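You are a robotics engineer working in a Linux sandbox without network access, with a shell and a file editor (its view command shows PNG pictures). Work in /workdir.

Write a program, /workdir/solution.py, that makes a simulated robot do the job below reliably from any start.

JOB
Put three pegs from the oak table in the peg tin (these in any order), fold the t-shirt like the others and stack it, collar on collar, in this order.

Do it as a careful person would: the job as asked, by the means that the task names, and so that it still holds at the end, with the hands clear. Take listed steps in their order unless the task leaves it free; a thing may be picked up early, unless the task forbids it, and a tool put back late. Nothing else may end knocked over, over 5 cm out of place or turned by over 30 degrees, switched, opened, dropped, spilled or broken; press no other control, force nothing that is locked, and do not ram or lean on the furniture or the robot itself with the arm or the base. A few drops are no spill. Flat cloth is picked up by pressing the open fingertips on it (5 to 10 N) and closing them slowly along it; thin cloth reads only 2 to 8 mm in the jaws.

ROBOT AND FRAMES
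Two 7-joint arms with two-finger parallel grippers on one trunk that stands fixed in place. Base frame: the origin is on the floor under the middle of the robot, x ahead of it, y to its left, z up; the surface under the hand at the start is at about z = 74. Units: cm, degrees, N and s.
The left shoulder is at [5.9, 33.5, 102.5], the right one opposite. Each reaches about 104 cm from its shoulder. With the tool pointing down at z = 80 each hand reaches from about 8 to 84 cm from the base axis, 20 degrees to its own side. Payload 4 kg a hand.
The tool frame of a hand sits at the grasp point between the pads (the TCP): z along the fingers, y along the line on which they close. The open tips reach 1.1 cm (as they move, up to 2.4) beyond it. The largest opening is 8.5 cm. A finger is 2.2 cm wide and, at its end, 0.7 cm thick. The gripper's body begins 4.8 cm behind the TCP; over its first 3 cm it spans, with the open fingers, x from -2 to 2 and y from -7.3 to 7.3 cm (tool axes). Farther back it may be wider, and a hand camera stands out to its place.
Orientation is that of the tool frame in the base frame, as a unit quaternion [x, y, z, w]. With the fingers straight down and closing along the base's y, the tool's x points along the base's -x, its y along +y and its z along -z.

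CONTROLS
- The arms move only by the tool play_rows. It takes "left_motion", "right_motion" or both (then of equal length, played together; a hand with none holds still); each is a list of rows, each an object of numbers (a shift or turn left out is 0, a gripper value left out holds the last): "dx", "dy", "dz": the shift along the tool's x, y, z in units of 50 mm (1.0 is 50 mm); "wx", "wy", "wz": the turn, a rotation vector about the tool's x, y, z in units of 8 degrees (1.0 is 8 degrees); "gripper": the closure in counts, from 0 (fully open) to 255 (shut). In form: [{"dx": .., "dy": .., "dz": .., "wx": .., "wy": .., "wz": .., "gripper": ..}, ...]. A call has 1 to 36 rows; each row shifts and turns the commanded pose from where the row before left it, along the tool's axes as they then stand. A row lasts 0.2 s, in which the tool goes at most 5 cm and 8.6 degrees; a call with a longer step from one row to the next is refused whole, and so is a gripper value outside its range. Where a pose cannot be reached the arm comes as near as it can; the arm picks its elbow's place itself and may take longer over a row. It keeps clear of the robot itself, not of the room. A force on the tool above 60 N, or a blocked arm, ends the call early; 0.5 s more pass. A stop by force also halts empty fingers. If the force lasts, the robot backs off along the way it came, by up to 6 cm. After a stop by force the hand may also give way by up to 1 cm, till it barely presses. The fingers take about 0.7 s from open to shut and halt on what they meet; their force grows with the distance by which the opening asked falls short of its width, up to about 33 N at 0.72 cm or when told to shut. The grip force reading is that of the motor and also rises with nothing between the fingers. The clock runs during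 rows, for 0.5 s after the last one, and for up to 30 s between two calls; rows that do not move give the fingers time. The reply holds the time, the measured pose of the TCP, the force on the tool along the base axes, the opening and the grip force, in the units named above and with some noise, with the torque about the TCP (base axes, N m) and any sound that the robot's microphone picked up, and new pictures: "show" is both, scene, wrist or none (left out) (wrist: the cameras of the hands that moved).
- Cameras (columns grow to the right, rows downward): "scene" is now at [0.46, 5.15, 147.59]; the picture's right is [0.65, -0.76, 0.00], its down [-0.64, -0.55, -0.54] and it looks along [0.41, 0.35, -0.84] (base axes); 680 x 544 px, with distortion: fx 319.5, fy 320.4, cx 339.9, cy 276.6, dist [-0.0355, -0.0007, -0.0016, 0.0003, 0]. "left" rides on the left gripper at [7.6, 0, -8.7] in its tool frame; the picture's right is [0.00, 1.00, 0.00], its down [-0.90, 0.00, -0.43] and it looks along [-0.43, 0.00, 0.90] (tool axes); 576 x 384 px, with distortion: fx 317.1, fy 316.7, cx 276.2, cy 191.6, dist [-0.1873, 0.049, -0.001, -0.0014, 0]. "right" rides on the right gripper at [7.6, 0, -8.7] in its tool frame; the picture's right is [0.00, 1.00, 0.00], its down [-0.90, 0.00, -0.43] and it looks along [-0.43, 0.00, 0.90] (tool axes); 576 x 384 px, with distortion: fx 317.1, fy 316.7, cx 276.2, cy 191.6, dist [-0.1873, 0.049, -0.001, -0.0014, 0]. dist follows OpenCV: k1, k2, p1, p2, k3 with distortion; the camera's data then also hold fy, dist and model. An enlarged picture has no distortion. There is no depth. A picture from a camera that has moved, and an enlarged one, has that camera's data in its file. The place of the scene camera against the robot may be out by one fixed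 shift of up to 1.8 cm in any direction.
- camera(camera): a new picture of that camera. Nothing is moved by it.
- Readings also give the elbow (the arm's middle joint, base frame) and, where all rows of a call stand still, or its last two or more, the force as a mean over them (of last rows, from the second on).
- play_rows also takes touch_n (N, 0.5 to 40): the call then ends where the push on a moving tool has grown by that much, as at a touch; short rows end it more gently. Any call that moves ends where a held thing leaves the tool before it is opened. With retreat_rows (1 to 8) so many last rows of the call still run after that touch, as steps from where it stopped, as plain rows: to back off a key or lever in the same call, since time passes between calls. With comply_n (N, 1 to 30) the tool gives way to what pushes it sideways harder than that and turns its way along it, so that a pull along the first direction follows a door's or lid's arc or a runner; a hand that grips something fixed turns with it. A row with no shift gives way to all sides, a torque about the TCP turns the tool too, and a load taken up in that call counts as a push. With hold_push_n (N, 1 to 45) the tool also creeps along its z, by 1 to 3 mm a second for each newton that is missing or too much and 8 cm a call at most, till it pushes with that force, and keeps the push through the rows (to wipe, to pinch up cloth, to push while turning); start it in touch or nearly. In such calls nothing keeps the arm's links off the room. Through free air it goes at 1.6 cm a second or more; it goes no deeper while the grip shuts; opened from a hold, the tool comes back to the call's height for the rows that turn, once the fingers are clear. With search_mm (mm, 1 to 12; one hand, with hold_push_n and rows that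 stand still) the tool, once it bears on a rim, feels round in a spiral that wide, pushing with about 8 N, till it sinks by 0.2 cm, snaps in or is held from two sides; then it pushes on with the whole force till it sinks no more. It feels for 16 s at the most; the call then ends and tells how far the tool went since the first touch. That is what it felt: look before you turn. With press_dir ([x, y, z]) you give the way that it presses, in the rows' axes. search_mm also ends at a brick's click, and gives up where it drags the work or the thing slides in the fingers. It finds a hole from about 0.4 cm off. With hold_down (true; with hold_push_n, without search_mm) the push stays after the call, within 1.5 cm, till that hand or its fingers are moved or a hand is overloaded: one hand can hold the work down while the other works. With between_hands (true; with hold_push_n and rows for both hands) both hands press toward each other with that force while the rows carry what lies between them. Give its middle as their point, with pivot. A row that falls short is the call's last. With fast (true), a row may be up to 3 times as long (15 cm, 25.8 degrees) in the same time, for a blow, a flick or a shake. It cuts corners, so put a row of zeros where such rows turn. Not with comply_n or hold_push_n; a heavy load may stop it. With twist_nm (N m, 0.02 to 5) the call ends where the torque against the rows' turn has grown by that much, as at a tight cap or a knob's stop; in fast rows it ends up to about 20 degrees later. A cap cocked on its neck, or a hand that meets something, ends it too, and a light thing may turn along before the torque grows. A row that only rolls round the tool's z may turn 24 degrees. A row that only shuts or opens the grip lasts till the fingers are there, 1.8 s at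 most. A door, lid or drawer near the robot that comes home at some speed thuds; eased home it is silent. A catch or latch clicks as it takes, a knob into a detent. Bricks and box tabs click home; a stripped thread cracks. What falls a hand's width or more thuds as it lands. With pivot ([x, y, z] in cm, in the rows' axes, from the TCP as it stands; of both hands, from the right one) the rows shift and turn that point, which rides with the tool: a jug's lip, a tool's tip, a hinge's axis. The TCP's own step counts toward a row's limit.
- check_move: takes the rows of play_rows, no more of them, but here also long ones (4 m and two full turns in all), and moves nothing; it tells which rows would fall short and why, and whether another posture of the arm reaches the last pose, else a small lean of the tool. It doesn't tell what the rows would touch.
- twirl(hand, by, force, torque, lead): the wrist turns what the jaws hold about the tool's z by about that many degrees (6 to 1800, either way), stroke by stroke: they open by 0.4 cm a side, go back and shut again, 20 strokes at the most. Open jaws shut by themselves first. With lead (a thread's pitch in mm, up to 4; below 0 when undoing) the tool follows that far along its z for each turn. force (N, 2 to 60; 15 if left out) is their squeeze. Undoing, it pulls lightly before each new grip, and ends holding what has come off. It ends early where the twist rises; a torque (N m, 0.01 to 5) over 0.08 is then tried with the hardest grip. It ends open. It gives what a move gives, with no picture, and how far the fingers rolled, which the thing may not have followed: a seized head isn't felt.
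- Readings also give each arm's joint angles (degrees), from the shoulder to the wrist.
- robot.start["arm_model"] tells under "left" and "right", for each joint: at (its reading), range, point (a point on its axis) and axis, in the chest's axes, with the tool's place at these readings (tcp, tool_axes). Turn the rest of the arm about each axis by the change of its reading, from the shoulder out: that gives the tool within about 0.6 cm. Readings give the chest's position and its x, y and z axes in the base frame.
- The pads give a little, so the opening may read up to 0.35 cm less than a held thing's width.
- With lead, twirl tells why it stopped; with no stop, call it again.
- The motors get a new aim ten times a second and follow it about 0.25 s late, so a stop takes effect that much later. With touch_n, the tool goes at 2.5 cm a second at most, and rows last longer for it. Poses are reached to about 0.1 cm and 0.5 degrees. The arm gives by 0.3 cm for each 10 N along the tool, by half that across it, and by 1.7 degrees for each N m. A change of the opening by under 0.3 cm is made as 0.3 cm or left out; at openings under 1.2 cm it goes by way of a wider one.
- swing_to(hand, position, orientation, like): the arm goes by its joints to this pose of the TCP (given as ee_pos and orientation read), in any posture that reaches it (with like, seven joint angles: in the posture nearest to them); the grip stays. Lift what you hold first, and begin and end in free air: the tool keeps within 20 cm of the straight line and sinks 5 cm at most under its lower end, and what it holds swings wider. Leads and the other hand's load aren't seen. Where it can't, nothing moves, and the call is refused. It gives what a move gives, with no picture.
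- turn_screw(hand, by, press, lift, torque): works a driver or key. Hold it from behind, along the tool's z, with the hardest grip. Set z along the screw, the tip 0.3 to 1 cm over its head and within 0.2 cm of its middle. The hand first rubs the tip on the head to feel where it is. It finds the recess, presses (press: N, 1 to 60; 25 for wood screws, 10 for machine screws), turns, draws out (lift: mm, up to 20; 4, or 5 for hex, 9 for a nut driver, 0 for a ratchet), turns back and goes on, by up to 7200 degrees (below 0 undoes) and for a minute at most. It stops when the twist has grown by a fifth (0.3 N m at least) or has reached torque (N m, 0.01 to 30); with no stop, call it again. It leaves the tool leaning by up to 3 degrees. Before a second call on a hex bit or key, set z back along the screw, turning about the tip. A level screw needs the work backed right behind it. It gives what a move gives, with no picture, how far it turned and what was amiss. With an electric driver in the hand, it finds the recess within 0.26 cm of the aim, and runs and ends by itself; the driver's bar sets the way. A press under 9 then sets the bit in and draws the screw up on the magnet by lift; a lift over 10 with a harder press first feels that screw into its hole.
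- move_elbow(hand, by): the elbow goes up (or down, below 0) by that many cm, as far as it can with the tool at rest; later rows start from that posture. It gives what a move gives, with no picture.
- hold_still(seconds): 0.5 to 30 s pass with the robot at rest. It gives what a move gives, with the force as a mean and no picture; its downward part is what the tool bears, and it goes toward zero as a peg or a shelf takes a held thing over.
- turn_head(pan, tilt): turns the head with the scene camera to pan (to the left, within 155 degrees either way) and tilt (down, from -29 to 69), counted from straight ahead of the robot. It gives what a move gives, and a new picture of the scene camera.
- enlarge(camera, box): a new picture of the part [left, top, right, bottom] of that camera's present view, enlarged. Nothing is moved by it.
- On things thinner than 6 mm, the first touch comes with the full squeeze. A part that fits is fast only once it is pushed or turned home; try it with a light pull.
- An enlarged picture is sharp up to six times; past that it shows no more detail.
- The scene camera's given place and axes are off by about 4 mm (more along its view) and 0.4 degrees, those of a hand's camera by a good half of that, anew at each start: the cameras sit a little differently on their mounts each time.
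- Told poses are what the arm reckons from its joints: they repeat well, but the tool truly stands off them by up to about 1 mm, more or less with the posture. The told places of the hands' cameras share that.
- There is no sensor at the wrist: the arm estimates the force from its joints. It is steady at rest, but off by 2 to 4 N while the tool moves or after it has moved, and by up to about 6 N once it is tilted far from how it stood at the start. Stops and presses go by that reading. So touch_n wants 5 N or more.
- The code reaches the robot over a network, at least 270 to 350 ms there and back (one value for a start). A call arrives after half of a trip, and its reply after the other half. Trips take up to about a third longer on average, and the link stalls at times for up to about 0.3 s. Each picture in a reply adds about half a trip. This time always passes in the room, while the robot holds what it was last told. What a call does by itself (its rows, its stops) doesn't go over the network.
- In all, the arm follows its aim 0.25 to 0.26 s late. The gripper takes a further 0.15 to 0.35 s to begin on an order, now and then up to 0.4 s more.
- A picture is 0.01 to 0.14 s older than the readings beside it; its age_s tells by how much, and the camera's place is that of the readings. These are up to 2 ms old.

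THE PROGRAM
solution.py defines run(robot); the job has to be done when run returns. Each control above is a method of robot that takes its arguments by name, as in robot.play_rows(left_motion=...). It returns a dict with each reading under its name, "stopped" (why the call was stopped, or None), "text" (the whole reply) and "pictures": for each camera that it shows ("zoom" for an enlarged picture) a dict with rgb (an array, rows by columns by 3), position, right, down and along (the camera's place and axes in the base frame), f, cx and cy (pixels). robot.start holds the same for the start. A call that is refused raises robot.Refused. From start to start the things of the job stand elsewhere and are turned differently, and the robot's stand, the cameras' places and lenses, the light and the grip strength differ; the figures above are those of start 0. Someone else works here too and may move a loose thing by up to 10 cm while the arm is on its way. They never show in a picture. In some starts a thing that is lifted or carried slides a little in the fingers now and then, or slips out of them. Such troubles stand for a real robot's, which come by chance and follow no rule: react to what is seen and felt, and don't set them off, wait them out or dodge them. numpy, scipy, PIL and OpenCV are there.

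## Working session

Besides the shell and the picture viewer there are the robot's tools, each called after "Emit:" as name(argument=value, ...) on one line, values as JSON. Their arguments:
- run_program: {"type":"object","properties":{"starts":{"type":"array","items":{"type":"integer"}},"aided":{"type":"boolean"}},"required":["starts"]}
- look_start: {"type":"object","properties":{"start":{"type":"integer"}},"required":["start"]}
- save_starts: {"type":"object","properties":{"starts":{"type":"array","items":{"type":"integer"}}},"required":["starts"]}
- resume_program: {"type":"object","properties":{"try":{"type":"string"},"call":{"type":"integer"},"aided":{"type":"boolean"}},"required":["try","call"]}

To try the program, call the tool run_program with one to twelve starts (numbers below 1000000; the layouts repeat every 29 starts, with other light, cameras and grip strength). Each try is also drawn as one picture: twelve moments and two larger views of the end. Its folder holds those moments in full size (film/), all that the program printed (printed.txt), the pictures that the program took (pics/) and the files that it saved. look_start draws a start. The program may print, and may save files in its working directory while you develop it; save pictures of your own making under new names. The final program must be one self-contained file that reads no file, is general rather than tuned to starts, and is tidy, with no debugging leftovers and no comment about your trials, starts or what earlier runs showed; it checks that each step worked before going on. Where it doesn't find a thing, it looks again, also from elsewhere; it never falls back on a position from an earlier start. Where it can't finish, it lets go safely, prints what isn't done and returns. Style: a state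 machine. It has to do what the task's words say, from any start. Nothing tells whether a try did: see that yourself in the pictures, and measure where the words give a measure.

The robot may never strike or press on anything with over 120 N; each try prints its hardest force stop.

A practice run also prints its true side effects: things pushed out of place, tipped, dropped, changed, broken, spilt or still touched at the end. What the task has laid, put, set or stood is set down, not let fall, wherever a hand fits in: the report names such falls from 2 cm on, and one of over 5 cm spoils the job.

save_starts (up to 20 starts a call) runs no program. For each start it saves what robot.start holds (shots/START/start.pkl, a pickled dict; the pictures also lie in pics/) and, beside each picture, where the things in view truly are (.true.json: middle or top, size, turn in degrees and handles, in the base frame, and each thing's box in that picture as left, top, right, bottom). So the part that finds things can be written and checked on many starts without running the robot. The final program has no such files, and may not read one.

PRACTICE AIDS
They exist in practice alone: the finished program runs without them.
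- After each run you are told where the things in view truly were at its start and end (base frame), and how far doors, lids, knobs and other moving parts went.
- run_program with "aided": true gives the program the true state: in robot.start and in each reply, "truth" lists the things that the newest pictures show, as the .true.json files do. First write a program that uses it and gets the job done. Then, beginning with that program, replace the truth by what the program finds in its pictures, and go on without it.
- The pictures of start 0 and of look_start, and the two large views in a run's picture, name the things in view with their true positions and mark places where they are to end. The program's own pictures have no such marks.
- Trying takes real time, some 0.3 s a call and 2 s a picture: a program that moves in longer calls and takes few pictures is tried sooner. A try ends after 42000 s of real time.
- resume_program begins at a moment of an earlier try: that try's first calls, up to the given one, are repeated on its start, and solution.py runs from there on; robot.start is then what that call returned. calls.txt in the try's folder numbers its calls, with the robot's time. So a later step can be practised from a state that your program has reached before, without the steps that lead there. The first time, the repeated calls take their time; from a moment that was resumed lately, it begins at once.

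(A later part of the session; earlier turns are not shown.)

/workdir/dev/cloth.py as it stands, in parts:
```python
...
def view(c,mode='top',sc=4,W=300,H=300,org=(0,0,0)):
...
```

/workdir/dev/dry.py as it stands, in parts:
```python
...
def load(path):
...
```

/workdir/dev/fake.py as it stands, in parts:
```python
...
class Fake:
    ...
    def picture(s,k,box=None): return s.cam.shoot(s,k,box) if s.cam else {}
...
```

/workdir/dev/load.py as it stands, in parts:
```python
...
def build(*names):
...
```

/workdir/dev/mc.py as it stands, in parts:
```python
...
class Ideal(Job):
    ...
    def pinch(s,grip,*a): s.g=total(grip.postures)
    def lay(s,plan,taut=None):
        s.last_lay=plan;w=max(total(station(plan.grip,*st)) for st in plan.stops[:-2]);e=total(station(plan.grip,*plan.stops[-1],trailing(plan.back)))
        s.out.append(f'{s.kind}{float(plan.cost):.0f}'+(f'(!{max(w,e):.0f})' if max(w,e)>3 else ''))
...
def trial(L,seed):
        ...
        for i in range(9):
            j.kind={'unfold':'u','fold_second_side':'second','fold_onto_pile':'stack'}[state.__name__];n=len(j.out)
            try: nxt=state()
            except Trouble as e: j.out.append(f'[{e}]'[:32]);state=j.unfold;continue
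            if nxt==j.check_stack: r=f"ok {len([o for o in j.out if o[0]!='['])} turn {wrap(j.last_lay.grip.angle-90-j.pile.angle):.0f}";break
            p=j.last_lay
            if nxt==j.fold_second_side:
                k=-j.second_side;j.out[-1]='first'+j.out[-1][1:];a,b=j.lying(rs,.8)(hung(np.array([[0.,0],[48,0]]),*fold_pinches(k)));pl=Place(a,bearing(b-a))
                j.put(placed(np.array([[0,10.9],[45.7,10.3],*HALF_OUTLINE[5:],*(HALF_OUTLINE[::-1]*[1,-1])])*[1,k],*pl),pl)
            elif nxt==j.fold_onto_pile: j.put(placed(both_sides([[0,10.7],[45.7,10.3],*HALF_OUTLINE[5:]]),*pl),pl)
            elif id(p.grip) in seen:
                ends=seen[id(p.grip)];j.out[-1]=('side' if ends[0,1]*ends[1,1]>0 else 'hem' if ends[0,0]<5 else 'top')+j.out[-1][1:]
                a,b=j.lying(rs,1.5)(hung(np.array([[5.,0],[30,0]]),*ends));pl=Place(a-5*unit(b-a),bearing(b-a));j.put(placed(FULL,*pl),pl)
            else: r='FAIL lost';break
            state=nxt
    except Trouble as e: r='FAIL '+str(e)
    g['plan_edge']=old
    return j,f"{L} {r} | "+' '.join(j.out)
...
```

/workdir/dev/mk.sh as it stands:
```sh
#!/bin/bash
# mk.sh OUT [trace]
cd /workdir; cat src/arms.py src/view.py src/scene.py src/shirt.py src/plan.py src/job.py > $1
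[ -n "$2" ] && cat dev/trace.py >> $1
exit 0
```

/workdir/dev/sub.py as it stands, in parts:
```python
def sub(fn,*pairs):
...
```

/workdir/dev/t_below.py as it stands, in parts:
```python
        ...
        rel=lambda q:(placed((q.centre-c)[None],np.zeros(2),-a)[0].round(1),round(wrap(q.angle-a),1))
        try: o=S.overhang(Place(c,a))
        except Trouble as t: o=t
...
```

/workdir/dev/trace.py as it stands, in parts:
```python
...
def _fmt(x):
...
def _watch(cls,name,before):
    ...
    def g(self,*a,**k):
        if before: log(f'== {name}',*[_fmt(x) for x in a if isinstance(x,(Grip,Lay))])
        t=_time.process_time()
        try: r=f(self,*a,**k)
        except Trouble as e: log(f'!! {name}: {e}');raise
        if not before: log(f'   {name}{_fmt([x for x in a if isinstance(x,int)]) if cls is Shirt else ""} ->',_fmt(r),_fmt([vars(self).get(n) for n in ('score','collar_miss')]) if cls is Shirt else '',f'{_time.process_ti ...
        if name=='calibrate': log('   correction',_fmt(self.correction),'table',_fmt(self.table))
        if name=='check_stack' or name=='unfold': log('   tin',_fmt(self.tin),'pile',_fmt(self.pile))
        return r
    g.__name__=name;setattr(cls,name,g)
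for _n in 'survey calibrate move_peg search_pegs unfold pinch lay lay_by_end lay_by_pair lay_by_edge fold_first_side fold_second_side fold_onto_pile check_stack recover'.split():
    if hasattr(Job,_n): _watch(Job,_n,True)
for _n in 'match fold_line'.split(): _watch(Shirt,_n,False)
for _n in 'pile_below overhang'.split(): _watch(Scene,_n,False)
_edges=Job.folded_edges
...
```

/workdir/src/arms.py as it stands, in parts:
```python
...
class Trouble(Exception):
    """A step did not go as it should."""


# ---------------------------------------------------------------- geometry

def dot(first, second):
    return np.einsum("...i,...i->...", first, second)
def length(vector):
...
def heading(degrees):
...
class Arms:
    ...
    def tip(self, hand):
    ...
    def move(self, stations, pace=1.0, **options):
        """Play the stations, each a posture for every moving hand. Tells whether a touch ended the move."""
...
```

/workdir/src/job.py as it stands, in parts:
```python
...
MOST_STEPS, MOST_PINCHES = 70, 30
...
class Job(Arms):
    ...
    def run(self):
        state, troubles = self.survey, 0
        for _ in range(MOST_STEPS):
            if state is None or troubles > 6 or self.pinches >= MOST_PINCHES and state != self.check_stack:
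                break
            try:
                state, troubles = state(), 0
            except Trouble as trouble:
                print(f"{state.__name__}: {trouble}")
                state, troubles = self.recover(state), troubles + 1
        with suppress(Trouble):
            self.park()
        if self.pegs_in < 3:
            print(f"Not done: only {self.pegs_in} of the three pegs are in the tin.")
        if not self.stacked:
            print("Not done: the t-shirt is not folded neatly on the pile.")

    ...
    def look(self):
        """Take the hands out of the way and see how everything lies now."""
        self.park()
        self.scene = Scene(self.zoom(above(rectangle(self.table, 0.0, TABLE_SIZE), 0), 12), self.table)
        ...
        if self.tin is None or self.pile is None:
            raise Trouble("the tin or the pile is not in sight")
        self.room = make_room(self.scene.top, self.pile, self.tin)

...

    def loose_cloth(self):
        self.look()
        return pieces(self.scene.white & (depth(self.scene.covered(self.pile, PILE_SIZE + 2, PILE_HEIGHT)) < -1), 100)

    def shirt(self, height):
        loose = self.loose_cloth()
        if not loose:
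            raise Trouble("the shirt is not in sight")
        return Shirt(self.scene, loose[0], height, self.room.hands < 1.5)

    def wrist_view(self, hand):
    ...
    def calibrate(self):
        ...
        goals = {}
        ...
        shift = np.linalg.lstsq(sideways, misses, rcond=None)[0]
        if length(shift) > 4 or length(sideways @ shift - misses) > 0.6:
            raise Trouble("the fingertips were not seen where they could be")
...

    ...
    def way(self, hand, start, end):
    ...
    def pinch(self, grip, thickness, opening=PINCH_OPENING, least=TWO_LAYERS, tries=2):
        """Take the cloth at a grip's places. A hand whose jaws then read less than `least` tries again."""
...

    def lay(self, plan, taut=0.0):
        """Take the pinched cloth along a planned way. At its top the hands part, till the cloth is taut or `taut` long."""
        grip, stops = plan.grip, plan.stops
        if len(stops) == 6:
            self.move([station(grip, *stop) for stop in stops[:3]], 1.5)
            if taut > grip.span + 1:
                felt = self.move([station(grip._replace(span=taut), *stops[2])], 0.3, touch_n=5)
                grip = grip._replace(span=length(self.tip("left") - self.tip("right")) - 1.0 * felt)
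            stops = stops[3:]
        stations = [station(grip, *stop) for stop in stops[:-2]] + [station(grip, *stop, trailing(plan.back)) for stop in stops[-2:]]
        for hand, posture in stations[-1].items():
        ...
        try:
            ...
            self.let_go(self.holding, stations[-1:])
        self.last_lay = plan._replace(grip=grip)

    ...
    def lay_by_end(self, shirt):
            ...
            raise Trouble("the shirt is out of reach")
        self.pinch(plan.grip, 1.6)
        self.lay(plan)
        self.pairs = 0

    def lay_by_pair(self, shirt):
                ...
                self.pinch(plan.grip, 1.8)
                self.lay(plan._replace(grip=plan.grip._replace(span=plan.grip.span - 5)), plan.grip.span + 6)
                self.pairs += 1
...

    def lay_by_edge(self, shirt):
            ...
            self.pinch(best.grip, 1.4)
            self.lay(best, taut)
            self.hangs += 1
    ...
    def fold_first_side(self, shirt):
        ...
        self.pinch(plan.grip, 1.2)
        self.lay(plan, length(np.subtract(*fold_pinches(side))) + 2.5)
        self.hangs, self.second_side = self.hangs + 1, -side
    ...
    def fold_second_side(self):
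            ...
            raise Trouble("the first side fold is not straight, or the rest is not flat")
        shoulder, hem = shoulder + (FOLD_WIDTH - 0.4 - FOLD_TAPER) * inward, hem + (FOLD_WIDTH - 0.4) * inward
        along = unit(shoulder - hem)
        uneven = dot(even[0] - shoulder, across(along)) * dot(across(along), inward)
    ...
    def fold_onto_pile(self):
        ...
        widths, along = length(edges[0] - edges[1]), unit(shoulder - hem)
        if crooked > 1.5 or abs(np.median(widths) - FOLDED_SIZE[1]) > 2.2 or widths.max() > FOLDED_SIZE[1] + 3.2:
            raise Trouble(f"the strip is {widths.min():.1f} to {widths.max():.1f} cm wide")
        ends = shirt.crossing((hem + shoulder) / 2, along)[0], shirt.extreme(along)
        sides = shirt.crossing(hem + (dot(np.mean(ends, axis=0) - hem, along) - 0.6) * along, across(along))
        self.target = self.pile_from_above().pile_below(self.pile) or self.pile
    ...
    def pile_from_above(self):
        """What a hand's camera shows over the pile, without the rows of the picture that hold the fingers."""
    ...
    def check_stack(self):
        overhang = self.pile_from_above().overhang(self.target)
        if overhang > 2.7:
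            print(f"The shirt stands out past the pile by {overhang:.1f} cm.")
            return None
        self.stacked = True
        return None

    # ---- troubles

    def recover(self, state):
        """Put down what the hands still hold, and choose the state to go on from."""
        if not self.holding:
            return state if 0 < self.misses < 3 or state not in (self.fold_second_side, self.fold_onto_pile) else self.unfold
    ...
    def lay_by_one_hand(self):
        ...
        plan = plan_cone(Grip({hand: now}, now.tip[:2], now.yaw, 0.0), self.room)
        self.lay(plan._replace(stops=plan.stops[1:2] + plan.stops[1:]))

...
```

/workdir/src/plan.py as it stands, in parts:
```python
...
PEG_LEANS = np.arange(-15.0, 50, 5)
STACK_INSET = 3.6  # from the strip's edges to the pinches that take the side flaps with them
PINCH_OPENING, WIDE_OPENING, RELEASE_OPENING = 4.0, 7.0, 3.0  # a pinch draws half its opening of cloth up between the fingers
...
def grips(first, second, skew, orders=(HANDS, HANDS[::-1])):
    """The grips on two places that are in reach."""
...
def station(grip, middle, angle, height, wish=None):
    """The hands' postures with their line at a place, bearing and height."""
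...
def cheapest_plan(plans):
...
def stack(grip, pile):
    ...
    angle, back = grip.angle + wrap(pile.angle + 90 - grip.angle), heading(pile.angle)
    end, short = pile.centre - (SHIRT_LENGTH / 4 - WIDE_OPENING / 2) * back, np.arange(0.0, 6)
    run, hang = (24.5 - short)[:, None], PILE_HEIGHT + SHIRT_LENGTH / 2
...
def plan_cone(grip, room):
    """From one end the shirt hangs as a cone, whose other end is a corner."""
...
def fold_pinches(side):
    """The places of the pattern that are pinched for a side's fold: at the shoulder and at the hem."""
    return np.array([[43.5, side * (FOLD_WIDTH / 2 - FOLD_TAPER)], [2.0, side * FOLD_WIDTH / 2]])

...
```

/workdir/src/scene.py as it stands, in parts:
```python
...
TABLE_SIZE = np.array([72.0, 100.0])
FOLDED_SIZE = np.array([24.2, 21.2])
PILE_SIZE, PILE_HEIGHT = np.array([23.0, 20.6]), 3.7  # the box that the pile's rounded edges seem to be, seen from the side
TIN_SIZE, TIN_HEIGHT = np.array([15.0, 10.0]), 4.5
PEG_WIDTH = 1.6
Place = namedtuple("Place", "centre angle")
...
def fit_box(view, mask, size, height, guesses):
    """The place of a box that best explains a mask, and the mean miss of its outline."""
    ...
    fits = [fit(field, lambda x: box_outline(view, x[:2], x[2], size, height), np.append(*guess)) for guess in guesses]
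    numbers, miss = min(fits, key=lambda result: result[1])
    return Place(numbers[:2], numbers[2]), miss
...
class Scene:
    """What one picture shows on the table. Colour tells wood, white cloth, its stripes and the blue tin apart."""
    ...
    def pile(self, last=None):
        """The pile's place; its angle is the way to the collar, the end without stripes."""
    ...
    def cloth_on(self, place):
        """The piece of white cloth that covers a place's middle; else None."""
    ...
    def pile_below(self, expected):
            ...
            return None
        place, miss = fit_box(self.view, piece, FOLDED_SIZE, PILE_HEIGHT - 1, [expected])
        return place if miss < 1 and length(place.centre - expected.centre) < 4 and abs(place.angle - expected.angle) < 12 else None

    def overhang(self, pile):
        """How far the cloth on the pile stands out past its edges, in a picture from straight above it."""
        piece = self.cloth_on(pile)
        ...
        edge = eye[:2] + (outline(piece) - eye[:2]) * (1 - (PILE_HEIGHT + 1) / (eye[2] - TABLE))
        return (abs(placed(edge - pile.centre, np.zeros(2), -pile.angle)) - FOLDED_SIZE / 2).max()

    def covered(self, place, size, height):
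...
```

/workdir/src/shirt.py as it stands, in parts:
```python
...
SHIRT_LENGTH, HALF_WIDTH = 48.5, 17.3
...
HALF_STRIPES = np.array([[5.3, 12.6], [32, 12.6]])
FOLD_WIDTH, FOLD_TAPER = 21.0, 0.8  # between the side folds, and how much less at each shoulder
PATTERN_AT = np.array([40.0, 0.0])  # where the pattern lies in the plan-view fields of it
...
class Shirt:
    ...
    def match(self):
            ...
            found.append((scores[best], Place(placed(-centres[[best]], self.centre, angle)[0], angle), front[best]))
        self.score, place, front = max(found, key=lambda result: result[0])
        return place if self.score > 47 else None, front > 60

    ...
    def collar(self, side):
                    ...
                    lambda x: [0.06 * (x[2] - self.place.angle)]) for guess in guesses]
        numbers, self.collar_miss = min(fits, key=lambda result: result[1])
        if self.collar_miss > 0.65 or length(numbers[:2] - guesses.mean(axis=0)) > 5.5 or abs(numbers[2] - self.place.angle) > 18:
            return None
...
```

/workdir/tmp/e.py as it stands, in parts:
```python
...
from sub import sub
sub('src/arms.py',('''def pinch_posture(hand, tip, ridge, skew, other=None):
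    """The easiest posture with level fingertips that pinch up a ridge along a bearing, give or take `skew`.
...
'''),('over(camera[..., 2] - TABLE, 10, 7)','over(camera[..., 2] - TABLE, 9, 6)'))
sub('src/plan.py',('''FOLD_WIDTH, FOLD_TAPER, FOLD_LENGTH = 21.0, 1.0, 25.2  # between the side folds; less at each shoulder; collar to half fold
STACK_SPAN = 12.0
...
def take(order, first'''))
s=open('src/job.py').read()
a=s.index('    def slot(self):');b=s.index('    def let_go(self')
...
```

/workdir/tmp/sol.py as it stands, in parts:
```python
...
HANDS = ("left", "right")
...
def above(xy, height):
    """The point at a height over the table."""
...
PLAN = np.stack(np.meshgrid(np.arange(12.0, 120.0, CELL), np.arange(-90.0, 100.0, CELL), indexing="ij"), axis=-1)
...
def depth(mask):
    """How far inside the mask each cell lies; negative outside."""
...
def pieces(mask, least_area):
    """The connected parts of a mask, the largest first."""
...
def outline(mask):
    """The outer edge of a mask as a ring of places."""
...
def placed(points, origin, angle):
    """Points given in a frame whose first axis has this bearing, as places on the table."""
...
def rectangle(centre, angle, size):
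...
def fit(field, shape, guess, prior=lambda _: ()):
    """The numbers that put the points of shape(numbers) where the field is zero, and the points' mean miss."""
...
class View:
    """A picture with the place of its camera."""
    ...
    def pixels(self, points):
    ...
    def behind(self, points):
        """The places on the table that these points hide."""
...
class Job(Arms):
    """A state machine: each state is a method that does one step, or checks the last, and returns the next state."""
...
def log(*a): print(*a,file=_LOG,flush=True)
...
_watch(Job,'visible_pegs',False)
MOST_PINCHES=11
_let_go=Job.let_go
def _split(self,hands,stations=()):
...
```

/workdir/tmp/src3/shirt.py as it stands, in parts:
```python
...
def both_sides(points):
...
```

```bash
cd /workdir; export OMP_NUM_THREADS=1 OPENBLAS_NUM_THREADS=1; cat > dev/t_trap.py <<'E'
from load import *
globals().update(build('arms','view','scene','shirt'))
from packet import pile as true_pile,top
import itertools
R=[]
for d in sorted(glob.glob('runs/01[23]_*')):
    c,a=true_pile(int(d.split('start')[1])%29)
    for f in sorted(glob.glob(d+'/st*.pkl')):
        s=pickle.load(open(f,'rb'));k,p=list(s['pictures'].items())[0]
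        if k not in HANDS or s['job']['pile'] is None: continue
        v=View(p);px=v.pixels(above(rectangle(c,a,(27,24)),3))
        if (px<0).any() or (px>[576,384]).any(): continue
        S=Scene(v,s['job']['table']);piece=S.cloth_on(Place(c,a))
        if piece is None: continue
        eye=v.position;o=placed(eye[:2]+(outline(piece)-eye[:2])*(1-3.2/(eye[2]-74))-c,np.zeros(2),-a)
        if abs(o).max()>15: continue
        w=lambda x,sg:(sg*o[abs(o[:,0]-x)<.4,1]).max();l=lambda y,sg:(sg*o[abs(o[:,1]-y)<.4,0]).max()
        print(f[5:],eye.round(),'L',np.round([w(x,1) for x in(-9,-6,-3,0,3,6,8)],1),'R',np.round([w(x,-1) for x in(-9,-6,-3,0,3,6,8)],1),'fold',np.round([l(y,-1) for y in(-7,-3,0,3,7)],1),'top',np.round([l(y,1) for y in(-7,-3,0,3,7)],1))
E
python dev/t_trap.py
```

```text
013_start32/st144.pkl [ 61. -13. 122.] L [ 9.9 10.2 10.2 10.3 10.4 10.5 10.5] R [ 9.1  9.8 10.2 10.3 10.3 10.2 10.1] fold [11.4 11.7 11.7 11.4 11. ] top [10.6 11.1 11.1 11.5 11.3]
013_start32/st159.pkl [ 61. -13. 122.] L [11.8 11.9 12.1 12.4 12.7 13.1 13.2] R [11.2 11.2 11.6 12.2 12.5 12.4 12.5] fold [11.5 11.7 11.8 11.7 11.5] top [12.6 13.4 12.5 12.4 13.4]
013_start36/st121.pkl [ 43. -24. 122.] L [ 9.7 10.  10.1 10.3 10.4 10.6 10.5] R [ 9.2 10.7 10.2 10.3 10.3 10.  10.1] fold [11.2 11.6 11.7 11.4 11. ] top [10.7 11.2 11.2 11.5 11.3]
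013_start36/st135.pkl [ 43. -24. 122.] L [10.7 10.5 11.4 12.1 12.6 13.2 13.5] R [10.  10.3 10.2 10.5 10.8 11.2 11.2] fold [11.2 11.8 12.  11.9 11.7] top [12.8 13.3 12.3 12.  12.8]
013_start43/st139.pkl [ 50. -25. 122.] L [ 9.7 10.  10.1 10.2 10.2 10.4 10.4] R [ 9.5  9.9 10.2 10.3 10.4 10.2 10.1] fold [11.4 11.8 11.8 11.5 11.1] top [10.5 11.1 10.9 11.3 11.1]
013_start43/st152.pkl [ 50. -25. 122.] L [ 9.9 10.2 10.8 11.4 12.  12.9 12.7] R [11.4 11.5 11.9 12.2 12.4 12.6 12.6] fold [11.6 11.7 11.7 11.7 11.5] top [14.4 13.1 13.  13.5 13.3]
```

```bash
cd /workdir; export OMP_NUM_THREADS=1 OPENBLAS_NUM_THREADS=1; cat dev/sub.py; python - <<'E'
import sys;sys.path.insert(0,'dev')
from sub import sub
sub('src/shirt.py',
("FOLD_WIDTH, FOLD_TAPER = 21.0, 0.8  # between the side folds, and how much less at each shoulder","FOLD_WIDTH = 19.2  # between the side folds; hung by its middle, the strip widens to the pile's size at its ends"),
("""        self.score, place, front = max(found, key=lambda result: result[0])
        return place if self.score > 47 else None, front > 60""","""        score, place, front = max(found, key=lambda result: result[0])
        return place if score > 47 else None, front > 60"""),
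("numbers, self.collar_miss = min","numbers, miss = min"),("if self.collar_miss > 0.65","if miss > 0.65"),
("side * (FOLD_WIDTH / 2 - FOLD_TAPER)","side * FOLD_WIDTH / 2"))
sub('src/plan.py',("[43.5, side * (FOLD_WIDTH / 2 - FOLD_TAPER)]","[43.5, side * FOLD_WIDTH / 2]"),
("STACK_INSET = 3.6","STACK_INSET = 3.3"),
("(SHIRT_LENGTH / 4 - WIDE_OPENING / 2) * back","(SHIRT_LENGTH / 4 - WIDE_OPENING / 2 + 0.3) * back"))
sub('src/scene.py',
("TIN_SIZE, TIN_HEIGHT =","PILE_OUTLINE = both_sides([[-11.7, 1.5], [-11.4, 5.5], [-8, 9.7], [-5, 10], [-2, 10.2], [1, 10.3], [4, 10.3], [7, 10.3], [11, 6], [11.2, 2]])\nTIN_SIZE, TIN_HEIGHT ="),
("""        place, miss = fit_box(self.view, piece, FOLDED_SIZE, PILE_HEIGHT - 1, [expected])
        return place if miss < 1 and length(place.centre - expected.centre) < 4 and abs(place.angle - expected.angle) < 12 else None
""","""        middle = expected.centre + PLAN[piece].mean(axis=0) - self.view.behind(above(expected.centre, PILE_HEIGHT))
        numbers, miss = fit(depth(piece), lambda x: self.view.behind(above(placed(PILE_OUTLINE, x[:2], x[2]), PILE_HEIGHT - 0.5)),
                            np.append(middle, expected.angle))
        return Place(numbers[:2], numbers[2]) if miss < 0.6 and abs(numbers[2] - expected.angle) < 20 else None
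"""))
sub('src/job.py',
("""        shoulder, hem = shoulder + (FOLD_WIDTH - 0.4 - FOLD_TAPER) * inward, hem + (FOLD_WIDTH - 0.4) * inward
""","""        shoulder, hem = (end + (FOLD_WIDTH - 0.4) * inward for end in (shoulder, hem))
"""),
("abs(np.median(widths) - FOLDED_SIZE[1]) > 2.2 or widths.max() > FOLDED_SIZE[1] + 3.2","not -1.2 < np.median(widths) - FOLD_WIDTH < 1.8 or widths.max() > FOLD_WIDTH + 3.2"),
("along) - 0.6) * along","along) - 0.2) * along"),
("""    def lay(self, plan, taut=0.0):
        \"\"\"Take the pinched cloth along a planned way. At its top the hands part, till the cloth is taut or `taut` long.\"\"\"
        grip, stops = plan.grip, plan.stops
        if len(stops) == 6:
            self.move([station(grip, *stop) for stop in stops[:3]], 1.5)
            if taut > grip.span + 1:
                felt = self.move([station(grip._replace(span=taut), *stops[2])], 0.3, touch_n=5)
                grip = grip._replace(span=length(self.tip("left") - self.tip("right")) - 1.0 * felt)
            stops = stops[3:]
        stations =""","""    def hang_and_lay(self, plan, taut=0.0):
        \"\"\"Lift the pinched cloth till it hangs, part the hands till it is taut or `taut` long, and lay it down.\"\"\"
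        grip, up, down = plan.grip, plan.stops[:-3], plan.stops[-3:]
        self.move([station(grip, *stop) for stop in up], 1.5)
        if taut > grip.span + 1:
            felt = self.move([station(grip._replace(span=taut), *up[-1])], 0.3, touch_n=5)
            grip = grip._replace(span=length(self.tip("left") - self.tip("right")) - 1.0 * felt)
        self.lay(plan._replace(grip=grip, stops=down))

    def lay(self, plan):
        \"\"\"Take the pinched cloth along a planned way, and let go at its end.\"\"\"
        grip, stops = plan.grip, plan.stops
        stations ="""),
("self.last_lay = plan._replace(grip=grip)","self.last_lay = plan"),
("""        self.pinch(plan.grip, 1.6)
        self.lay(plan)""","""        self.pinch(plan.grip, 1.6)
        self.hang_and_lay(plan)"""),
("self.lay(plan._replace(grip=plan.grip._replace(span=plan.grip.span - 5))","self.hang_and_lay(plan._replace(grip=plan.grip._replace(span=plan.grip.span - 5))"),
("self.lay(best, taut)","self.hang_and_lay(best, taut)"),
("self.lay(plan, length(np.subtract","self.hang_and_lay(plan, length(np.subtract"),
("self.lay(plan._replace(stops=plan.stops[1:2] + plan.stops[1:]))","self.hang_and_lay(plan._replace(stops=plan.stops[1:]))"),
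("""        overhang = self.pile_from_above().overhang(self.target)
        if overhang > 2.7:
            print(f"The shirt stands out past the pile by {overhang:.1f} cm.")
            return None
        self.stacked = True
        return None
""","""        \"\"\"See that the shirt keeps to the pile's edges and to its size. If it does not, it is folded anew.\"\"\"
        overhangs = self.pile_from_above().overhangs(self.target)
        self.stacked = overhangs.max() < 2.0 and overhangs.sum(axis=0).max() < 2.5
        if self.stacked:
            return None
        print(f"The shirt stands out past the pile by {overhangs.max():.1f} cm.")
        return self.take_off_pile if self.pinches < MOST_PINCHES - 12 else None

    def take_off_pile(self):
        \"\"\"Take the shirt from the top of the pile, and lay it out on the table again.\"\"\"
        options = grips(self.pile.centre, self.pile.centre + heading(self.pile.angle), 45, [(hand,) for hand in HANDS])
        plan = cheapest_plan(plan_cone(grip, self.room) for grip in options)
        if plan is None:
            raise Trouble("the pile is out of reach")
        on_top = {hand: p._replace(tip=above(p.tip, PILE_HEIGHT + 0.6)) for hand, p in plan.grip.postures.items()}
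        self.pinch(plan.grip._replace(postures=on_top), 2.5)
        self.hang_and_lay(plan._replace(stops=[(*plan.stops[0][:2], 30), *plan.stops[1:]]))
        self.target, self.pairs, self.hangs = None, 0, 0
        return self.unfold
"""),
("""    def shirt(self, height):
        loose = self.loose_cloth()
        if not loose:
            raise Trouble("the shirt is not in sight")
""","""    def shirt(self, height):
        self.look()
        loose = pieces(self.scene.white & (depth(self.scene.covered(self.pile, PILE_SIZE + 2, PILE_HEIGHT)) < -1), 100)
        if not loose:
            raise OutOfSight("no loose shirt is in sight")
"""),
("""    def loose_cloth(self):
        self.look()
        return pieces(self.scene.white & (depth(self.scene.covered(self.pile, PILE_SIZE + 2, PILE_HEIGHT)) < -1), 100)

""",""),
('raise Trouble("the tin or the pile is not in sight")','raise OutOfSight("the tin or the pile is not in sight")'),
("state, troubles = self.recover(state), troubles + 1","state, troubles = self.recover(state, trouble), troubles + 1"),
("""    def recover(self, state):
        \"\"\"Put down what the hands still hold, and choose the state to go on from.\"\"\"
""","""    def recover(self, state, trouble):
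        \"\"\"Put down what the hands still hold, and choose the state to go on from.\"\"\"
        if isinstance(trouble, OutOfSight):
            return self.take_off_pile if self.target else self.survey
"""),
("if length(shift) > 4 or length(sideways @ shift - misses) > 0.6","if length(shift) > 3.4 or length(sideways @ shift - misses) > 0.55"),
)
sub('src/arms.py',('''    """A step did not go as it should."""
''','''    """A step did not go as it should."""


class OutOfSight(Trouble):
    """A thing is not in the head's picture."""
'''))
sub('src/scene.py',("""    def overhang(self, pile):
        \"\"\"How far the cloth on the pile stands out past its edges, in a picture from straight above it.\"\"\"""","""    def overhangs(self, pile):
        \"\"\"How far the cloth on the pile stands out past each of its four edges, in a picture from straight above it.\"\"\""""),
("""        return (abs(placed(edge - pile.centre, np.zeros(2), -pile.angle)) - FOLDED_SIZE / 2).max()""","""        edge = placed(edge - pile.centre, np.zeros(2), -pile.angle)
        return np.array([edge.max(axis=0), -edge.min(axis=0)]) - FOLDED_SIZE / 2"""),
("FOLDED_SIZE = np.array([24.2, 21.2])","FOLDED_SIZE = np.array([24.4, 21.4])"))
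sub('dev/t_below.py',("o=S.overhang(Place(c,a))","o=S.overhangs(Place(c,a)).round(1).tolist()"))
sub('dev/trace.py',("'pile_below overhang'","'pile_below overhangs'"),("pinch lay lay_by_end","pinch lay hang_and_lay take_off_pile lay_by_end"),(",_fmt([vars(self).get(n) for n in ('score','collar_miss')]) if cls is Shirt else ''",""))
sub('dev/mc.py',("    def lay(s,plan,taut=None):","    def hang_and_lay(s,plan,taut=None): s.lay(plan)\n    def lay(s,plan,taut=None):"),("[[0,10.9],[45.7,10.3]","[[0,10.0],[45.9,9.8]"),("[[0,10.7],[45.7,10.3]","[[0,9.8],[45.9,9.7]"))
E
python dev/t_below.py runs/013_start{36,43,32}; python dev/mc.py 1 $(seq 0 28) 2>&1 | sort -n | cut -c1-170
```

```text
def sub(fn,*pairs):
    fn='/workdir/'+fn;s=open(fn).read()
    for a,b in pairs:
        assert s.count(a)==1,(fn,a,s.count(a)); s=s.replace(a,b)
    open(fn,'w').write(s)
runs/013_start36/st121.pkl right [ 43. -24. 122.] head (array([0.7, 0. ]), np.float64(3.4)) wrist (array([-0. ,  0.1]), np.float64(-1.2)) overhang [[-1.3, -0.6], [-0.5, -0.0]]
runs/013_start36/st135.pkl right [ 43. -24. 122.] head (array([0.7, 0. ]), np.float64(3.4)) wrist None overhang [[0.5, 2.5], [-0.3, 0.3]]
runs/013_start43/st139.pkl right [ 50. -25. 122.] head (array([0.6, 0. ]), np.float64(4.1)) wrist (array([-0.1, -0. ]), np.float64(-0.5)) overhang [[-1.5, -0.6], [-0.5, -0.7]]
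runs/013_start43/st152.pkl right [ 50. -25. 122.] head (array([0.6, 0. ]), np.float64(4.1)) wrist None overhang [[1.4, 1.8], [-0.5, 1.6]]
runs/013_start32/st144.pkl right [ 61. -13. 122.] head (array([1.1, 0.4]), np.float64(1.5)) wrist (array([-0. ,  0.1]), np.float64(-1.2)) overhang [[-1.4, -0.6], [-0.5, -0.7]]
runs/013_start32/st159.pkl right [ 61. -13. 122.] head (array([1.1, 0.4]), np.float64(1.5)) wrist None overhang [[0.7, 2.1], [-0.5, 1.5]]
0 ok 6 turn -72 | end0 pair2 side2 first7 second2 stack6 3s
1 ok 6 turn -16 | end0 pair1 side1 first2 second0 stack8 3s
2 ok 6 turn 67 | end0 pair0 side1 first3 second1 stack5 3s
3 ok 6 turn 4 | end0 pair1 side1 first2 second1 stack2 3s
4 ok 6 turn -39 | end0 pair1 side3 first4 second0 stack3 3s
5 ok 6 turn 30 | end0 pair2 side2 first4 second1 stack3 3s
6 ok 6 turn -106 | end0 pair3 side4 first6 second2 stack5 3s
7 ok 6 turn -83 | end0 pair1 side2 first4 second0 stack3 3s
8 ok 6 turn 11 | end0 pair1 side2 first2 second1 stack2 3s
9 ok 6 turn -1 | end0 pair1 side1 first2 second1 stack3 3s
10 ok 6 turn -79 | end0 pair1 side4 first3 second0 stack4 3s
11 ok 6 turn 18 | end0 pair2 side2 first3 second2 stack2 3s
12 ok 9 turn -6 | end0 pair0 side1 first4 second0 [the strip is out of reach] side9 first1 second1 stack3 5s
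13 ok 6 turn -5 | end0 pair1 side1 first2 second1 stack2 4s
14 ok 6 turn 7 | end0 pair1 side2 first1 second1 stack2 4s
15 ok 6 turn -74 | end0 pair1 side3 first3 second0 stack3 4s
16 ok 6 turn -69 | end0 pair0 side1 first3 second0 stack3 3s
17 ok 7 turn -72 | end0 pair1 side2 side1 first3 second0 stack3 4s
18 ok 6 turn -41 | end0 pair0 side1 first2 second1 stack2 3s
19 ok 6 turn 38 | end0 pair0 side1 first3 second0 stack2 4s
20 ok 6 turn 3 | end0 pair0 side1 first2 second1 stack2 3s
21 ok 6 turn -27 | end0 pair1 side1 first2 second1 stack3 3s
22 ok 6 turn 1 | end0 pair3 side2 first4 second2 stack3 3s
23 ok 8 turn -10 | end1 pair9(!4) hem6 side5 side3 first10 second13(!10) stack4 6s
24 ok 6 turn -7 | end0 pair1 side2 first2 second1 stack3 3s
25 ok 6 turn -62 | end0 pair0 side1 first3 second1 stack4 4s
26 ok 6 turn -66 | end0 pair2 side2 first4 second1 stack4 3s
27 ok 6 turn -7 | end0 pair1 side1 first2 second1 stack2 4s
28 ok 6 turn 1 | end0 pair1 side2 first3 second1 stack2 4s
```

```bash
cd /workdir; export OMP_NUM_THREADS=1 OPENBLAS_NUM_THREADS=1; python - <<'E'
import sys;sys.path.insert(0,'dev')
from sub import sub
sub('dev/trace.py',("MOST_PINCHES=11\n","""MOST_PINCHES=14
_check=Job.check_stack
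def check_stack(self):
    r=_check(self);log('STACKED',self.stacked)
    if self.pinches<=8:
        self.take_off_pile();self.look();self.stacked=False
    return None
Job.check_stack=check_stack
"""))
E
dev/mk.sh tmp/sol.py 1; cat dev/dry.py | head -30; nproc; time python dev/dry.py 3 7 2>&1 | tail -30 | cut -c1-200
```

```text
"""dry.py STARTS: run tmp/sol.py on the stand-in."""
import sys,os,time,importlib.util,traceback,shutil
sys.path.insert(0,'/workdir/dev')
from fake import *
from cam import Cam
def load(path):
    sp=importlib.util.spec_from_file_location('sol',path);m=importlib.util.module_from_spec(sp);sp.loader.exec_module(m);return m
def verdict(f):
    R=rotv([0,0,np.radians(f.pile[1])]);l=(f.X()-[*f.pile[0],78.1])@R;lo,hi=l.min(0),l.max(0)
    T=rotv([0,0,np.radians(f.tin[1])]);n=sum((abs(((q['p']-[*f.tin[0],0])@T)[:2])<[4,4.5]).all() for q in f.pegs)
    return f"pegs {n} x {lo[0]:.1f}..{hi[0]:.1f} y {lo[1]:.1f}..{hi[1]:.1f} z {lo[2]:.1f}..{hi[2]:.1f} neck {l[f.c.keys[4]].round(1)}"
def one(start):
    d=f'/workdir/tmp/dry{start}';shutil.rmtree(d,ignore_errors=True);os.makedirs(d);t=time.time();f=Fake(start,start//29,**eval(os.environ.get('PAR','{}')));f.cam=Cam(f);os.chdir(d)
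    try: load('/workdir/tmp/sol.py').run(f)
    except Exception: traceback.print_exc()
    print(start,'t',round(f.t),'active',round(f.active),'real',round(time.time()-t),'shift',f.cam.shift.round(1),verdict(f),f.notes[:8],flush=True)
    if f.film: cv2.imwrite('film.png',sheet(f.film,6))
if __name__=='__main__':
    from multiprocessing import Pool
    Pool(2).map(one,list(map(int,sys.argv[1:])),1)
1
Not done: the t-shirt is not folded neatly on the pile.
3 t 339 active 77 real 156 shift [-0.1  0.1  1.3] pegs 3 x -44.9..-26.2 y -36.2..-13.7 z -4.1..4.0 neck [-34.1 -21.4   0.7] []
fold_second_side: the first side fold is not straight, or the rest is not flat
fold_second_side: the first side fold is not straight, or the rest is not flat
Not done: the t-shirt is not folded neatly on the pile.
7 t 539 active 161 real 261 shift [-1.3 -0.5  0.2] pegs 3 x -62.7..-16.7 y -26.0..19.6 z -4.0..0.1 neck [-53.6  -0.4  -4. ] []
real	4m21.762s
user	6m53.320s
sys	0m1.860s
```

```bash
cd /workdir; for s in 3 7; do echo "--- $s"; grep -v '^#' tmp/dry$s/log.txt | grep -v "move_peg\|visible_pegs\|^   tin\|TRUE\|== unfold" | cut -c1-170 | tail -42; done
```

```text
--- 3
   correction [-0.4, 0.6, 2.2] table [65.0, 22.5]
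   match[] -> [None, '.'] 0.3s
== lay_by_end
== pinch ('l', [60.0, 23.0], 13.2, 0.0, 0.0)
== hang_and_lay ('cost', 0.1, 'end', [[39.0, 7.0], -11.8, 1.0], 'back', 78.2)
== lay ('cost', 0.1, 'end', [[39.0, 7.0], -11.8, 1.0], 'back', 78.2)
   match[] -> [None, '.'] 0.5s
== lay_by_pair
== pinch ('r/l', [38.4, 33.2], -89.7, 51.5, 0.1)
== hang_and_lay ('cost', 1.2, 'end', [[39.0, 24.5], -99.7, 1.0], 'back', -9.7)
== lay ('cost', 1.2, 'end', [[39.0, 24.5], -99.7, 1.0], 'back', -9.7)
   match[] -> [[[28.6, 44.4], 303.0], '.'] 0.6s
== lay_by_edge
== pinch ('r/l', [55.2, 37.5], -47.4, 33.3, 1.4)
== hang_and_lay ('cost', 2.9, 'end', [[38.5, 31.0], -102.4, 1.0], 'back', -12.4)
== lay ('cost', 2.9, 'end', [[38.5, 31.0], -102.4, 1.0], 'back', -12.4)
   match[] -> [[[54.0, 49.4], 267.0], '.'] 0.9s
== fold_first_side
   fold_line[1] -> [[61.4, 2.9], [63.5, 48.9]] 0.0s
   fold_line[-1] -> [[42.5, 4.5], [44.4, 50.1]] 0.0s
== pinch ('r/l', [43.4, 27.5], -92.4, 41.5, 0.1)
== hang_and_lay ('cost', 3.8, 'end', [[38.5, 24.5], -82.4, 1.0], 'back', 7.6)
== lay ('cost', 3.8, 'end', [[38.5, 24.5], -82.4, 1.0], 'back', 7.6)
== fold_second_side
   match[] -> [[[42.1, 47.3], 279.0], '.'] 0.7s
   widths [25.3, 25.3, 25.3, 25.3, 25.1, 25.4, 26.8, 27.4, 27.5, 27.0, 31.9, 33.1, 34.7, 35.5, 31.4] crooked 0.4 1.5
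   fold_line[1] -> [[58.9, 3.7], [51.5, 48.9]] 0.0s
== pinch ('r/l', [55.8, 26.5], -83.1, 42.4, 0.2)
== lay ('cost', 0.5, 'end', [[56.3, 26.6], -83.1, 1], 'back', -173.1)
== fold_onto_pile
   match[] -> [[[52.1, 48.2], 276.0], '.'] 0.6s
   widths [19.9, 20.0, 20.5, 20.5, 20.7, 20.7, 20.3, 20.2, 20.3, 20.3, 20.0, 19.9, 20.0, 19.8, 19.7] crooked 0.3 0.3
   pile_below -> [[69.5, -10.1], 9.3] 0.0s
== pinch ('l/r', [47.4, 24.0], 6.3, 13.6, 2.0)
== lay ('cost', 3.5, 'end', [[60.7, -11.5], 99.3, 5.5], 'back', 9.3)
== check_stack
   overhangs -> [[1.4, 0.2], [-0.3, 1.3]] 0.0s
STACKED True
== take_off_pile
== pinch ('l', [69.2, -10.6], -80.9, 0.0, 0.3)
== hang_and_lay ('cost', 0.4, 'end', [[34.5, 13.0], -30.9, 1.0], 'back', 59.1)
== lay ('cost', 0.4, 'end', [[34.5, 13.0], -30.9, 1.0], 'back', 59.1)
--- 7
   match[] -> [[[29.8, 0.1], 30.0], '.'] 0.5s
== lay_by_edge
== pinch ('l/r', [36.8, 23.4], 49.3, 30.7, 0.1)
== hang_and_lay ('cost', 0.8, 'end', [[64.0, 11.5], 54.3, 1.0], 'back', 144.3)
== lay ('cost', 0.8, 'end', [[64.0, 11.5], 54.3, 1.0], 'back', 144.3)
   match[] -> [[[44.1, -1.1], 72.0], '.'] 0.7s
== fold_first_side
   fold_line[1] -> None 0.0s
   fold_line[-1] -> None 0.0s
== lay_by_edge
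== pinch ('l/r', [30.5, 23.0], 86.1, 36.6, 0.3)
== hang_and_lay ('cost', 1.0, 'end', [[37.5, 30.0], 56.1, 1.0], 'back', -33.9)
== lay ('cost', 1.0, 'end', [[37.5, 30.0], 56.1, 1.0], 'back', -33.9)
   match[] -> [[[36.1, 2.8], 42.0], '.'] 0.8s
== fold_first_side
   fold_line[1] -> None 0.0s
   fold_line[-1] -> [[72.0, 25.9], [42.6, -4.3]] 0.0s
== pinch ('l/r', [57.2, 10.7], 45.8, 37.9, 0.1)
== hang_and_lay ('cost', 1.4, 'end', [[53.0, 3.0], 15.8, 1.0], 'back', 105.8)
== lay ('cost', 1.4, 'end', [[53.0, 3.0], 15.8, 1.0], 'back', 105.8)
== fold_second_side
   match[] -> [[[30.0, 5.0], 12.0], '.'] 0.7s
   widths [26.5, 26.5, 26.5, 26.3, 26.1, 26.0, 25.9, 25.7, 25.3, 25.2, 25.2, 29.6, 30.7, 31.6, 32.2] crooked 0.5 1.8
   fold_line[1] -> None 0.0s
!! fold_second_side: the first side fold is not straight, or the rest is not flat
== recover
   match[] -> [[[30.4, 5.0], 12.0], '.'] 0.6s
== fold_first_side
   fold_line[1] -> None 0.0s
   fold_line[-1] -> None 0.0s
== lay_by_edge
== pinch ('l/r', [45.2, 28.8], 25.9, 36.7, 0.2)
== hang_and_lay ('cost', 0.8, 'end', [[37.0, 30.0], 55.9, 1.0], 'back', -34.1)
== lay ('cost', 0.8, 'end', [[37.0, 30.0], 55.9, 1.0], 'back', -34.1)
   match[] -> [[[35.7, 2.9], 42.0], '.'] 0.8s
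== fold_first_side
   fold_line[1] -> None 0.0s
   fold_line[-1] -> None 0.0s
== lay_by_edge
== pinch ('l/r', [59.8, 3.6], 26.9, 33.7, 0.2)
== hang_and_lay ('cost', 0.9, 'end', [[61.0, 12.5], 61.9, 1.0], 'back', 151.9)
== lay ('cost', 0.9, 'end', [[61.0, 12.5], 61.9, 1.0], 'back', 151.9)
```

```bash
cd /workdir; dev/mk.sh solution.py 1; mkdir -p old6; cp src/*.py old6/; python -c "import ast;ast.parse(open('solution.py').read())"
```

```text
(no output)
```

Emit:
run_program(starts=[52,35,70,30,51,39], aided=true)

```text
start 52: the program ran to its end; ended at 650 s after 212 calls; force stops 0; side effects: none; picture: runs/016_start52/film.png
truly, at the start (base frame, cm): peg middle [63.9, 59.3, 74.8], turned -116.0 degrees; dolly tin top [55.9, 16.2, 74.4], turned 101.0 degrees; peg middle [75.0, 11.8, 74.8], turned -28.0 degrees; peg middle [46.9, 35.3, 74.8], turned -153.0 degrees; white t-shirt middle [66.0, 36.3, 77.3], its own corners (two of the hem, then the upper outer ends) [[63.3, 37.9, 77.3], [64.9, 33.0, 74.1], [69.9, 41.5, 74.1], [67.7, 24.2, 74.1]], the middle of its top edge [70.5, 33.1, 74.1], 19% lying open
truly, at the end (base frame, cm): peg middle [57.7, 17.1, 75.2], turned -72.0 degrees; dolly tin top [55.3, 17.0, 74.4], turned 107.0 degrees; peg middle [53.2, 16.2, 75.2], turned 108.0 degrees; peg middle [55.3, 17.1, 75.2], turned 107.0 degrees; white t-shirt middle [61.8, 48.3, 74.6], its own corners (two of the hem, then the upper outer ends) [[45.5, 30.1, 75.8], [65.9, 23.5, 74.7], [87.5, 56.5, 75.7], [38.2, 61.4, 74.3]], the middle of its top edge [66.4, 68.0, 74.2], 83% lying open
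unfold: stopped in row 4 (left hand): the held thing left the tool; the commanded pose is now the measured one
Not done: the t-shirt is not folded neatly on the pile.

start 35: the program ran to its end; ended at 492 s after 167 calls; force stops 0; side effects: none; picture: runs/016_start35/film.png
truly, at the start (base frame, cm): peg middle [67.9, 11.5, 74.8], turned 82.0 degrees; dolly tin top [40.1, 14.0, 74.4], turned 94.0 degrees; peg middle [51.2, 44.5, 74.8], turned 175.0 degrees; peg middle [79.2, 25.7, 74.8], turned -20.0 degrees; white t-shirt middle [60.5, 28.8, 77.3], its own corners (two of the hem, then the upper outer ends) [[57.5, 29.7, 77.3], [60.2, 25.4, 74.1], [63.0, 34.8, 74.1], [65.0, 17.5, 74.1]], the middle of its top edge [65.6, 26.7, 74.1], 18% lying open; peg tin middle [40.1, 14.0, 76.2], turned 94.0 degrees; folded white t-shirt middle [61.3, -13.3, 77.1], turned -61.0 degrees; folded white t-shirt middle [61.9, -12.4, 75.0], turned -64.0 degrees
truly, at the end (base frame, cm): peg middle [42.7, 13.8, 75.2], turned -87.0 degrees; dolly tin top [40.3, 14.0, 74.4], turned 93.0 degrees; peg middle [37.7, 14.2, 75.2], turned -89.0 degrees; peg middle [40.3, 14.0, 75.2], turned 92.0 degrees; white t-shirt middle [61.1, -12.9, 79.4], its own corners (two of the hem, then the upper outer ends) [[67.9, -3.7, 79.4], [75.5, -13.1, 79.0], [66.9, -11.2, 79.0], [66.4, -12.2, 79.7]], the middle of its top edge [71.4, -7.4, 78.6], 28% lying open
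fold_second_side: the first side fold is not straight, or the rest is not flat

start 70: the program ran to its end; ended at 571 s after 192 calls; force stops 0; side effects: none; picture: runs/016_start70/film.png
truly, at the start (base frame, cm): peg middle [59.9, -11.4, 74.8], turned 18.0 degrees; dolly tin top [36.2, -23.0, 74.4], turned -120.0 degrees; peg middle [59.7, 28.0, 74.8], turned 31.0 degrees; peg middle [40.3, -7.8, 74.8], turned 168.0 degrees; white t-shirt middle [51.4, 11.8, 77.3], its own corners (two of the hem, then the upper outer ends) [[48.2, 11.6, 77.3], [52.3, 8.5, 74.1], [51.6, 18.3, 74.1], [59.6, 2.9, 74.1]], the middle of its top edge [56.9, 11.7, 74.1], 18% lying open; peg tin middle [36.2, -23.0, 76.2], turned -120.0 degrees; folded white t-shirt middle [63.8, -31.0, 77.1], turned -64.0 degrees; folded white t-shirt middle [64.5, -30.2, 75.0], turned -67.0 degrees
truly, at the end (base frame, cm): peg middle [37.9, -24.7, 75.2], turned -119.0 degrees; dolly tin top [36.4, -23.0, 74.4], turned -120.0 degrees; peg middle [34.6, -21.6, 75.2], turned 61.0 degrees; peg middle [36.9, -22.2, 75.2], turned 61.0 degrees; white t-shirt middle [64.9, -31.6, 79.2], its own corners (two of the hem, then the upper outer ends) [[71.1, -21.2, 79.0], [76.6, -31.7, 78.9], [72.5, -27.8, 78.6], [70.0, -28.5, 79.6]], the middle of its top edge [76.1, -28.2, 77.8], 31% lying open
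fold_onto_pile: the strip is 21.4 to 22.5 cm wide
The shirt stands out past the pile by 2.5 cm.
Not done: the t-shirt is not folded neatly on the pile.

start 30: the program ran to its end; ended at 449 s after 157 calls; force stops 0; side effects: none; picture: runs/016_start30/film.png
truly, at the start (base frame, cm): peg middle [41.2, 20.7, 74.8], turned 158.0 degrees; dolly tin top [40.9, -53.2, 74.4], turned 109.0 degrees; peg middle [36.6, -6.3, 74.8], turned 41.0 degrees; peg middle [77.8, -23.9, 74.8], turned 144.0 degrees; white t-shirt middle [60.1, -0.7, 77.3], its own corners (two of the hem, then the upper outer ends) [[57.3, 0.7, 77.3], [59.2, -4.0, 74.1], [63.6, 4.8, 74.1], [62.5, -12.6, 74.1]], the middle of its top edge [64.8, -3.6, 74.1], 18% lying open; folded white t-shirt middle [64.4, -52.7, 77.1], turned -87.0 degrees; peg tin middle [40.9, -53.2, 76.2], turned 109.0 degrees; folded white t-shirt middle [65.4, -52.0, 75.0], turned -89.0 degrees
truly, at the end (base frame, cm): peg middle [43.5, -52.3, 75.2], turned -70.0 degrees; dolly tin top [41.1, -53.1, 74.4], turned 109.0 degrees; peg middle [39.6, -54.1, 75.2], turned 109.0 degrees; peg middle [41.8, -54.3, 75.2], turned -70.0 degrees; white t-shirt middle [44.5, -22.6, 75.9], its own corners (two of the hem, then the upper outer ends) [[47.5, 0.3, 75.3], [56.5, -9.5, 75.1], [44.7, -25.7, 78.6], [43.4, -29.8, 76.8]], the middle of its top edge [46.8, -23.1, 76.0], 28% lying open; peg tin middle [41.1, -53.1, 76.2], turned 109.0 degrees
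The shirt stands out past the pile by 1.8 cm.
Not done: the t-shirt is not folded neatly on the pile.

start 51: the program ran to its end; ended at 399 s after 135 calls; force stops 0; side effects: none; picture: runs/016_start51/film.png
truly, at the start (base frame, cm): peg middle [74.2, 40.0, 74.8], turned 150.0 degrees; dolly tin top [49.7, 0.3, 74.4], turned 14.0 degrees; peg middle [42.6, 17.0, 74.8], turned -120.0 degrees; peg middle [73.9, 0.4, 74.8], turned 34.0 degrees; white t-shirt middle [65.1, 23.2, 77.3], its own corners (two of the hem, then the upper outer ends) [[62.0, 22.8, 77.3], [66.2, 19.9, 74.1], [65.0, 29.7, 74.1], [73.8, 14.7, 74.1]], the middle of its top edge [70.6, 23.4, 74.1], 18% lying open; peg tin middle [49.7, 0.3, 76.2], turned 14.0 degrees; folded white t-shirt middle [63.8, -27.1, 77.1], turned -93.0 degrees; folded white t-shirt middle [64.7, -27.1, 75.0], turned -96.0 degrees
truly, at the end (base frame, cm): peg middle [50.9, -2.1, 75.2], turned 14.0 degrees; dolly tin top [49.5, 0.3, 74.4], turned 14.0 degrees; peg middle [48.4, 3.2, 75.2], turned -167.0 degrees; peg middle [49.1, 0.4, 75.2], turned -166.0 degrees; white t-shirt middle [48.5, 22.3, 75.7], its own corners (two of the hem, then the upper outer ends) [[54.0, 37.5, 74.2], [58.7, 35.7, 74.1], [66.5, 22.1, 75.2], [44.0, 14.9, 75.4]], the middle of its top edge [51.1, 18.0, 75.3], 32% lying open
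The shirt stands out past the pile by 2.6 cm.
Not done: the t-shirt is not folded neatly on the pile.

start 39: the program ran to its end; ended at 460 s after 150 calls; force stops 0; side effects: none; picture: runs/016_start39/film.png
truly, at the start (base frame, cm): peg middle [65.7, 50.7, 74.8], turned -165.0 degrees; dolly tin top [50.7, -14.8, 74.4], turned -85.0 degrees; peg middle [67.7, 15.5, 74.8], turned -2.0 degrees; peg middle [45.3, 19.6, 74.8], turned 55.0 degrees; white t-shirt middle [60.5, 28.8, 77.3], its own corners (two of the hem, then the upper outer ends) [[57.5, 29.7, 77.3], [60.2, 25.4, 74.1], [63.0, 34.8, 74.1], [65.0, 17.5, 74.1]], the middle of its top edge [65.6, 26.7, 74.1], 18% lying open; peg tin middle [50.7, -14.8, 76.2], turned -85.0 degrees
truly, at the end (base frame, cm): peg middle [53.3, -14.2, 75.2], turned 96.0 degrees; dolly tin top [50.7, -14.8, 74.4], turned -84.0 degrees; peg middle [47.8, -15.8, 75.2], turned -77.0 degrees; peg middle [50.5, -14.1, 75.2], turned 97.0 degrees; white t-shirt middle [44.6, 21.1, 75.9], its own corners (two of the hem, then the upper outer ends) [[51.0, 34.6, 74.2], [58.1, 37.9, 75.0], [54.7, 27.3, 74.7], [39.7, 16.6, 77.4]], the middle of its top edge [44.9, 21.2, 79.6], 29% lying open
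The shirt stands out past the pile by 2.1 cm.
Not done: the t-shirt is not folded neatly on the pile.
```

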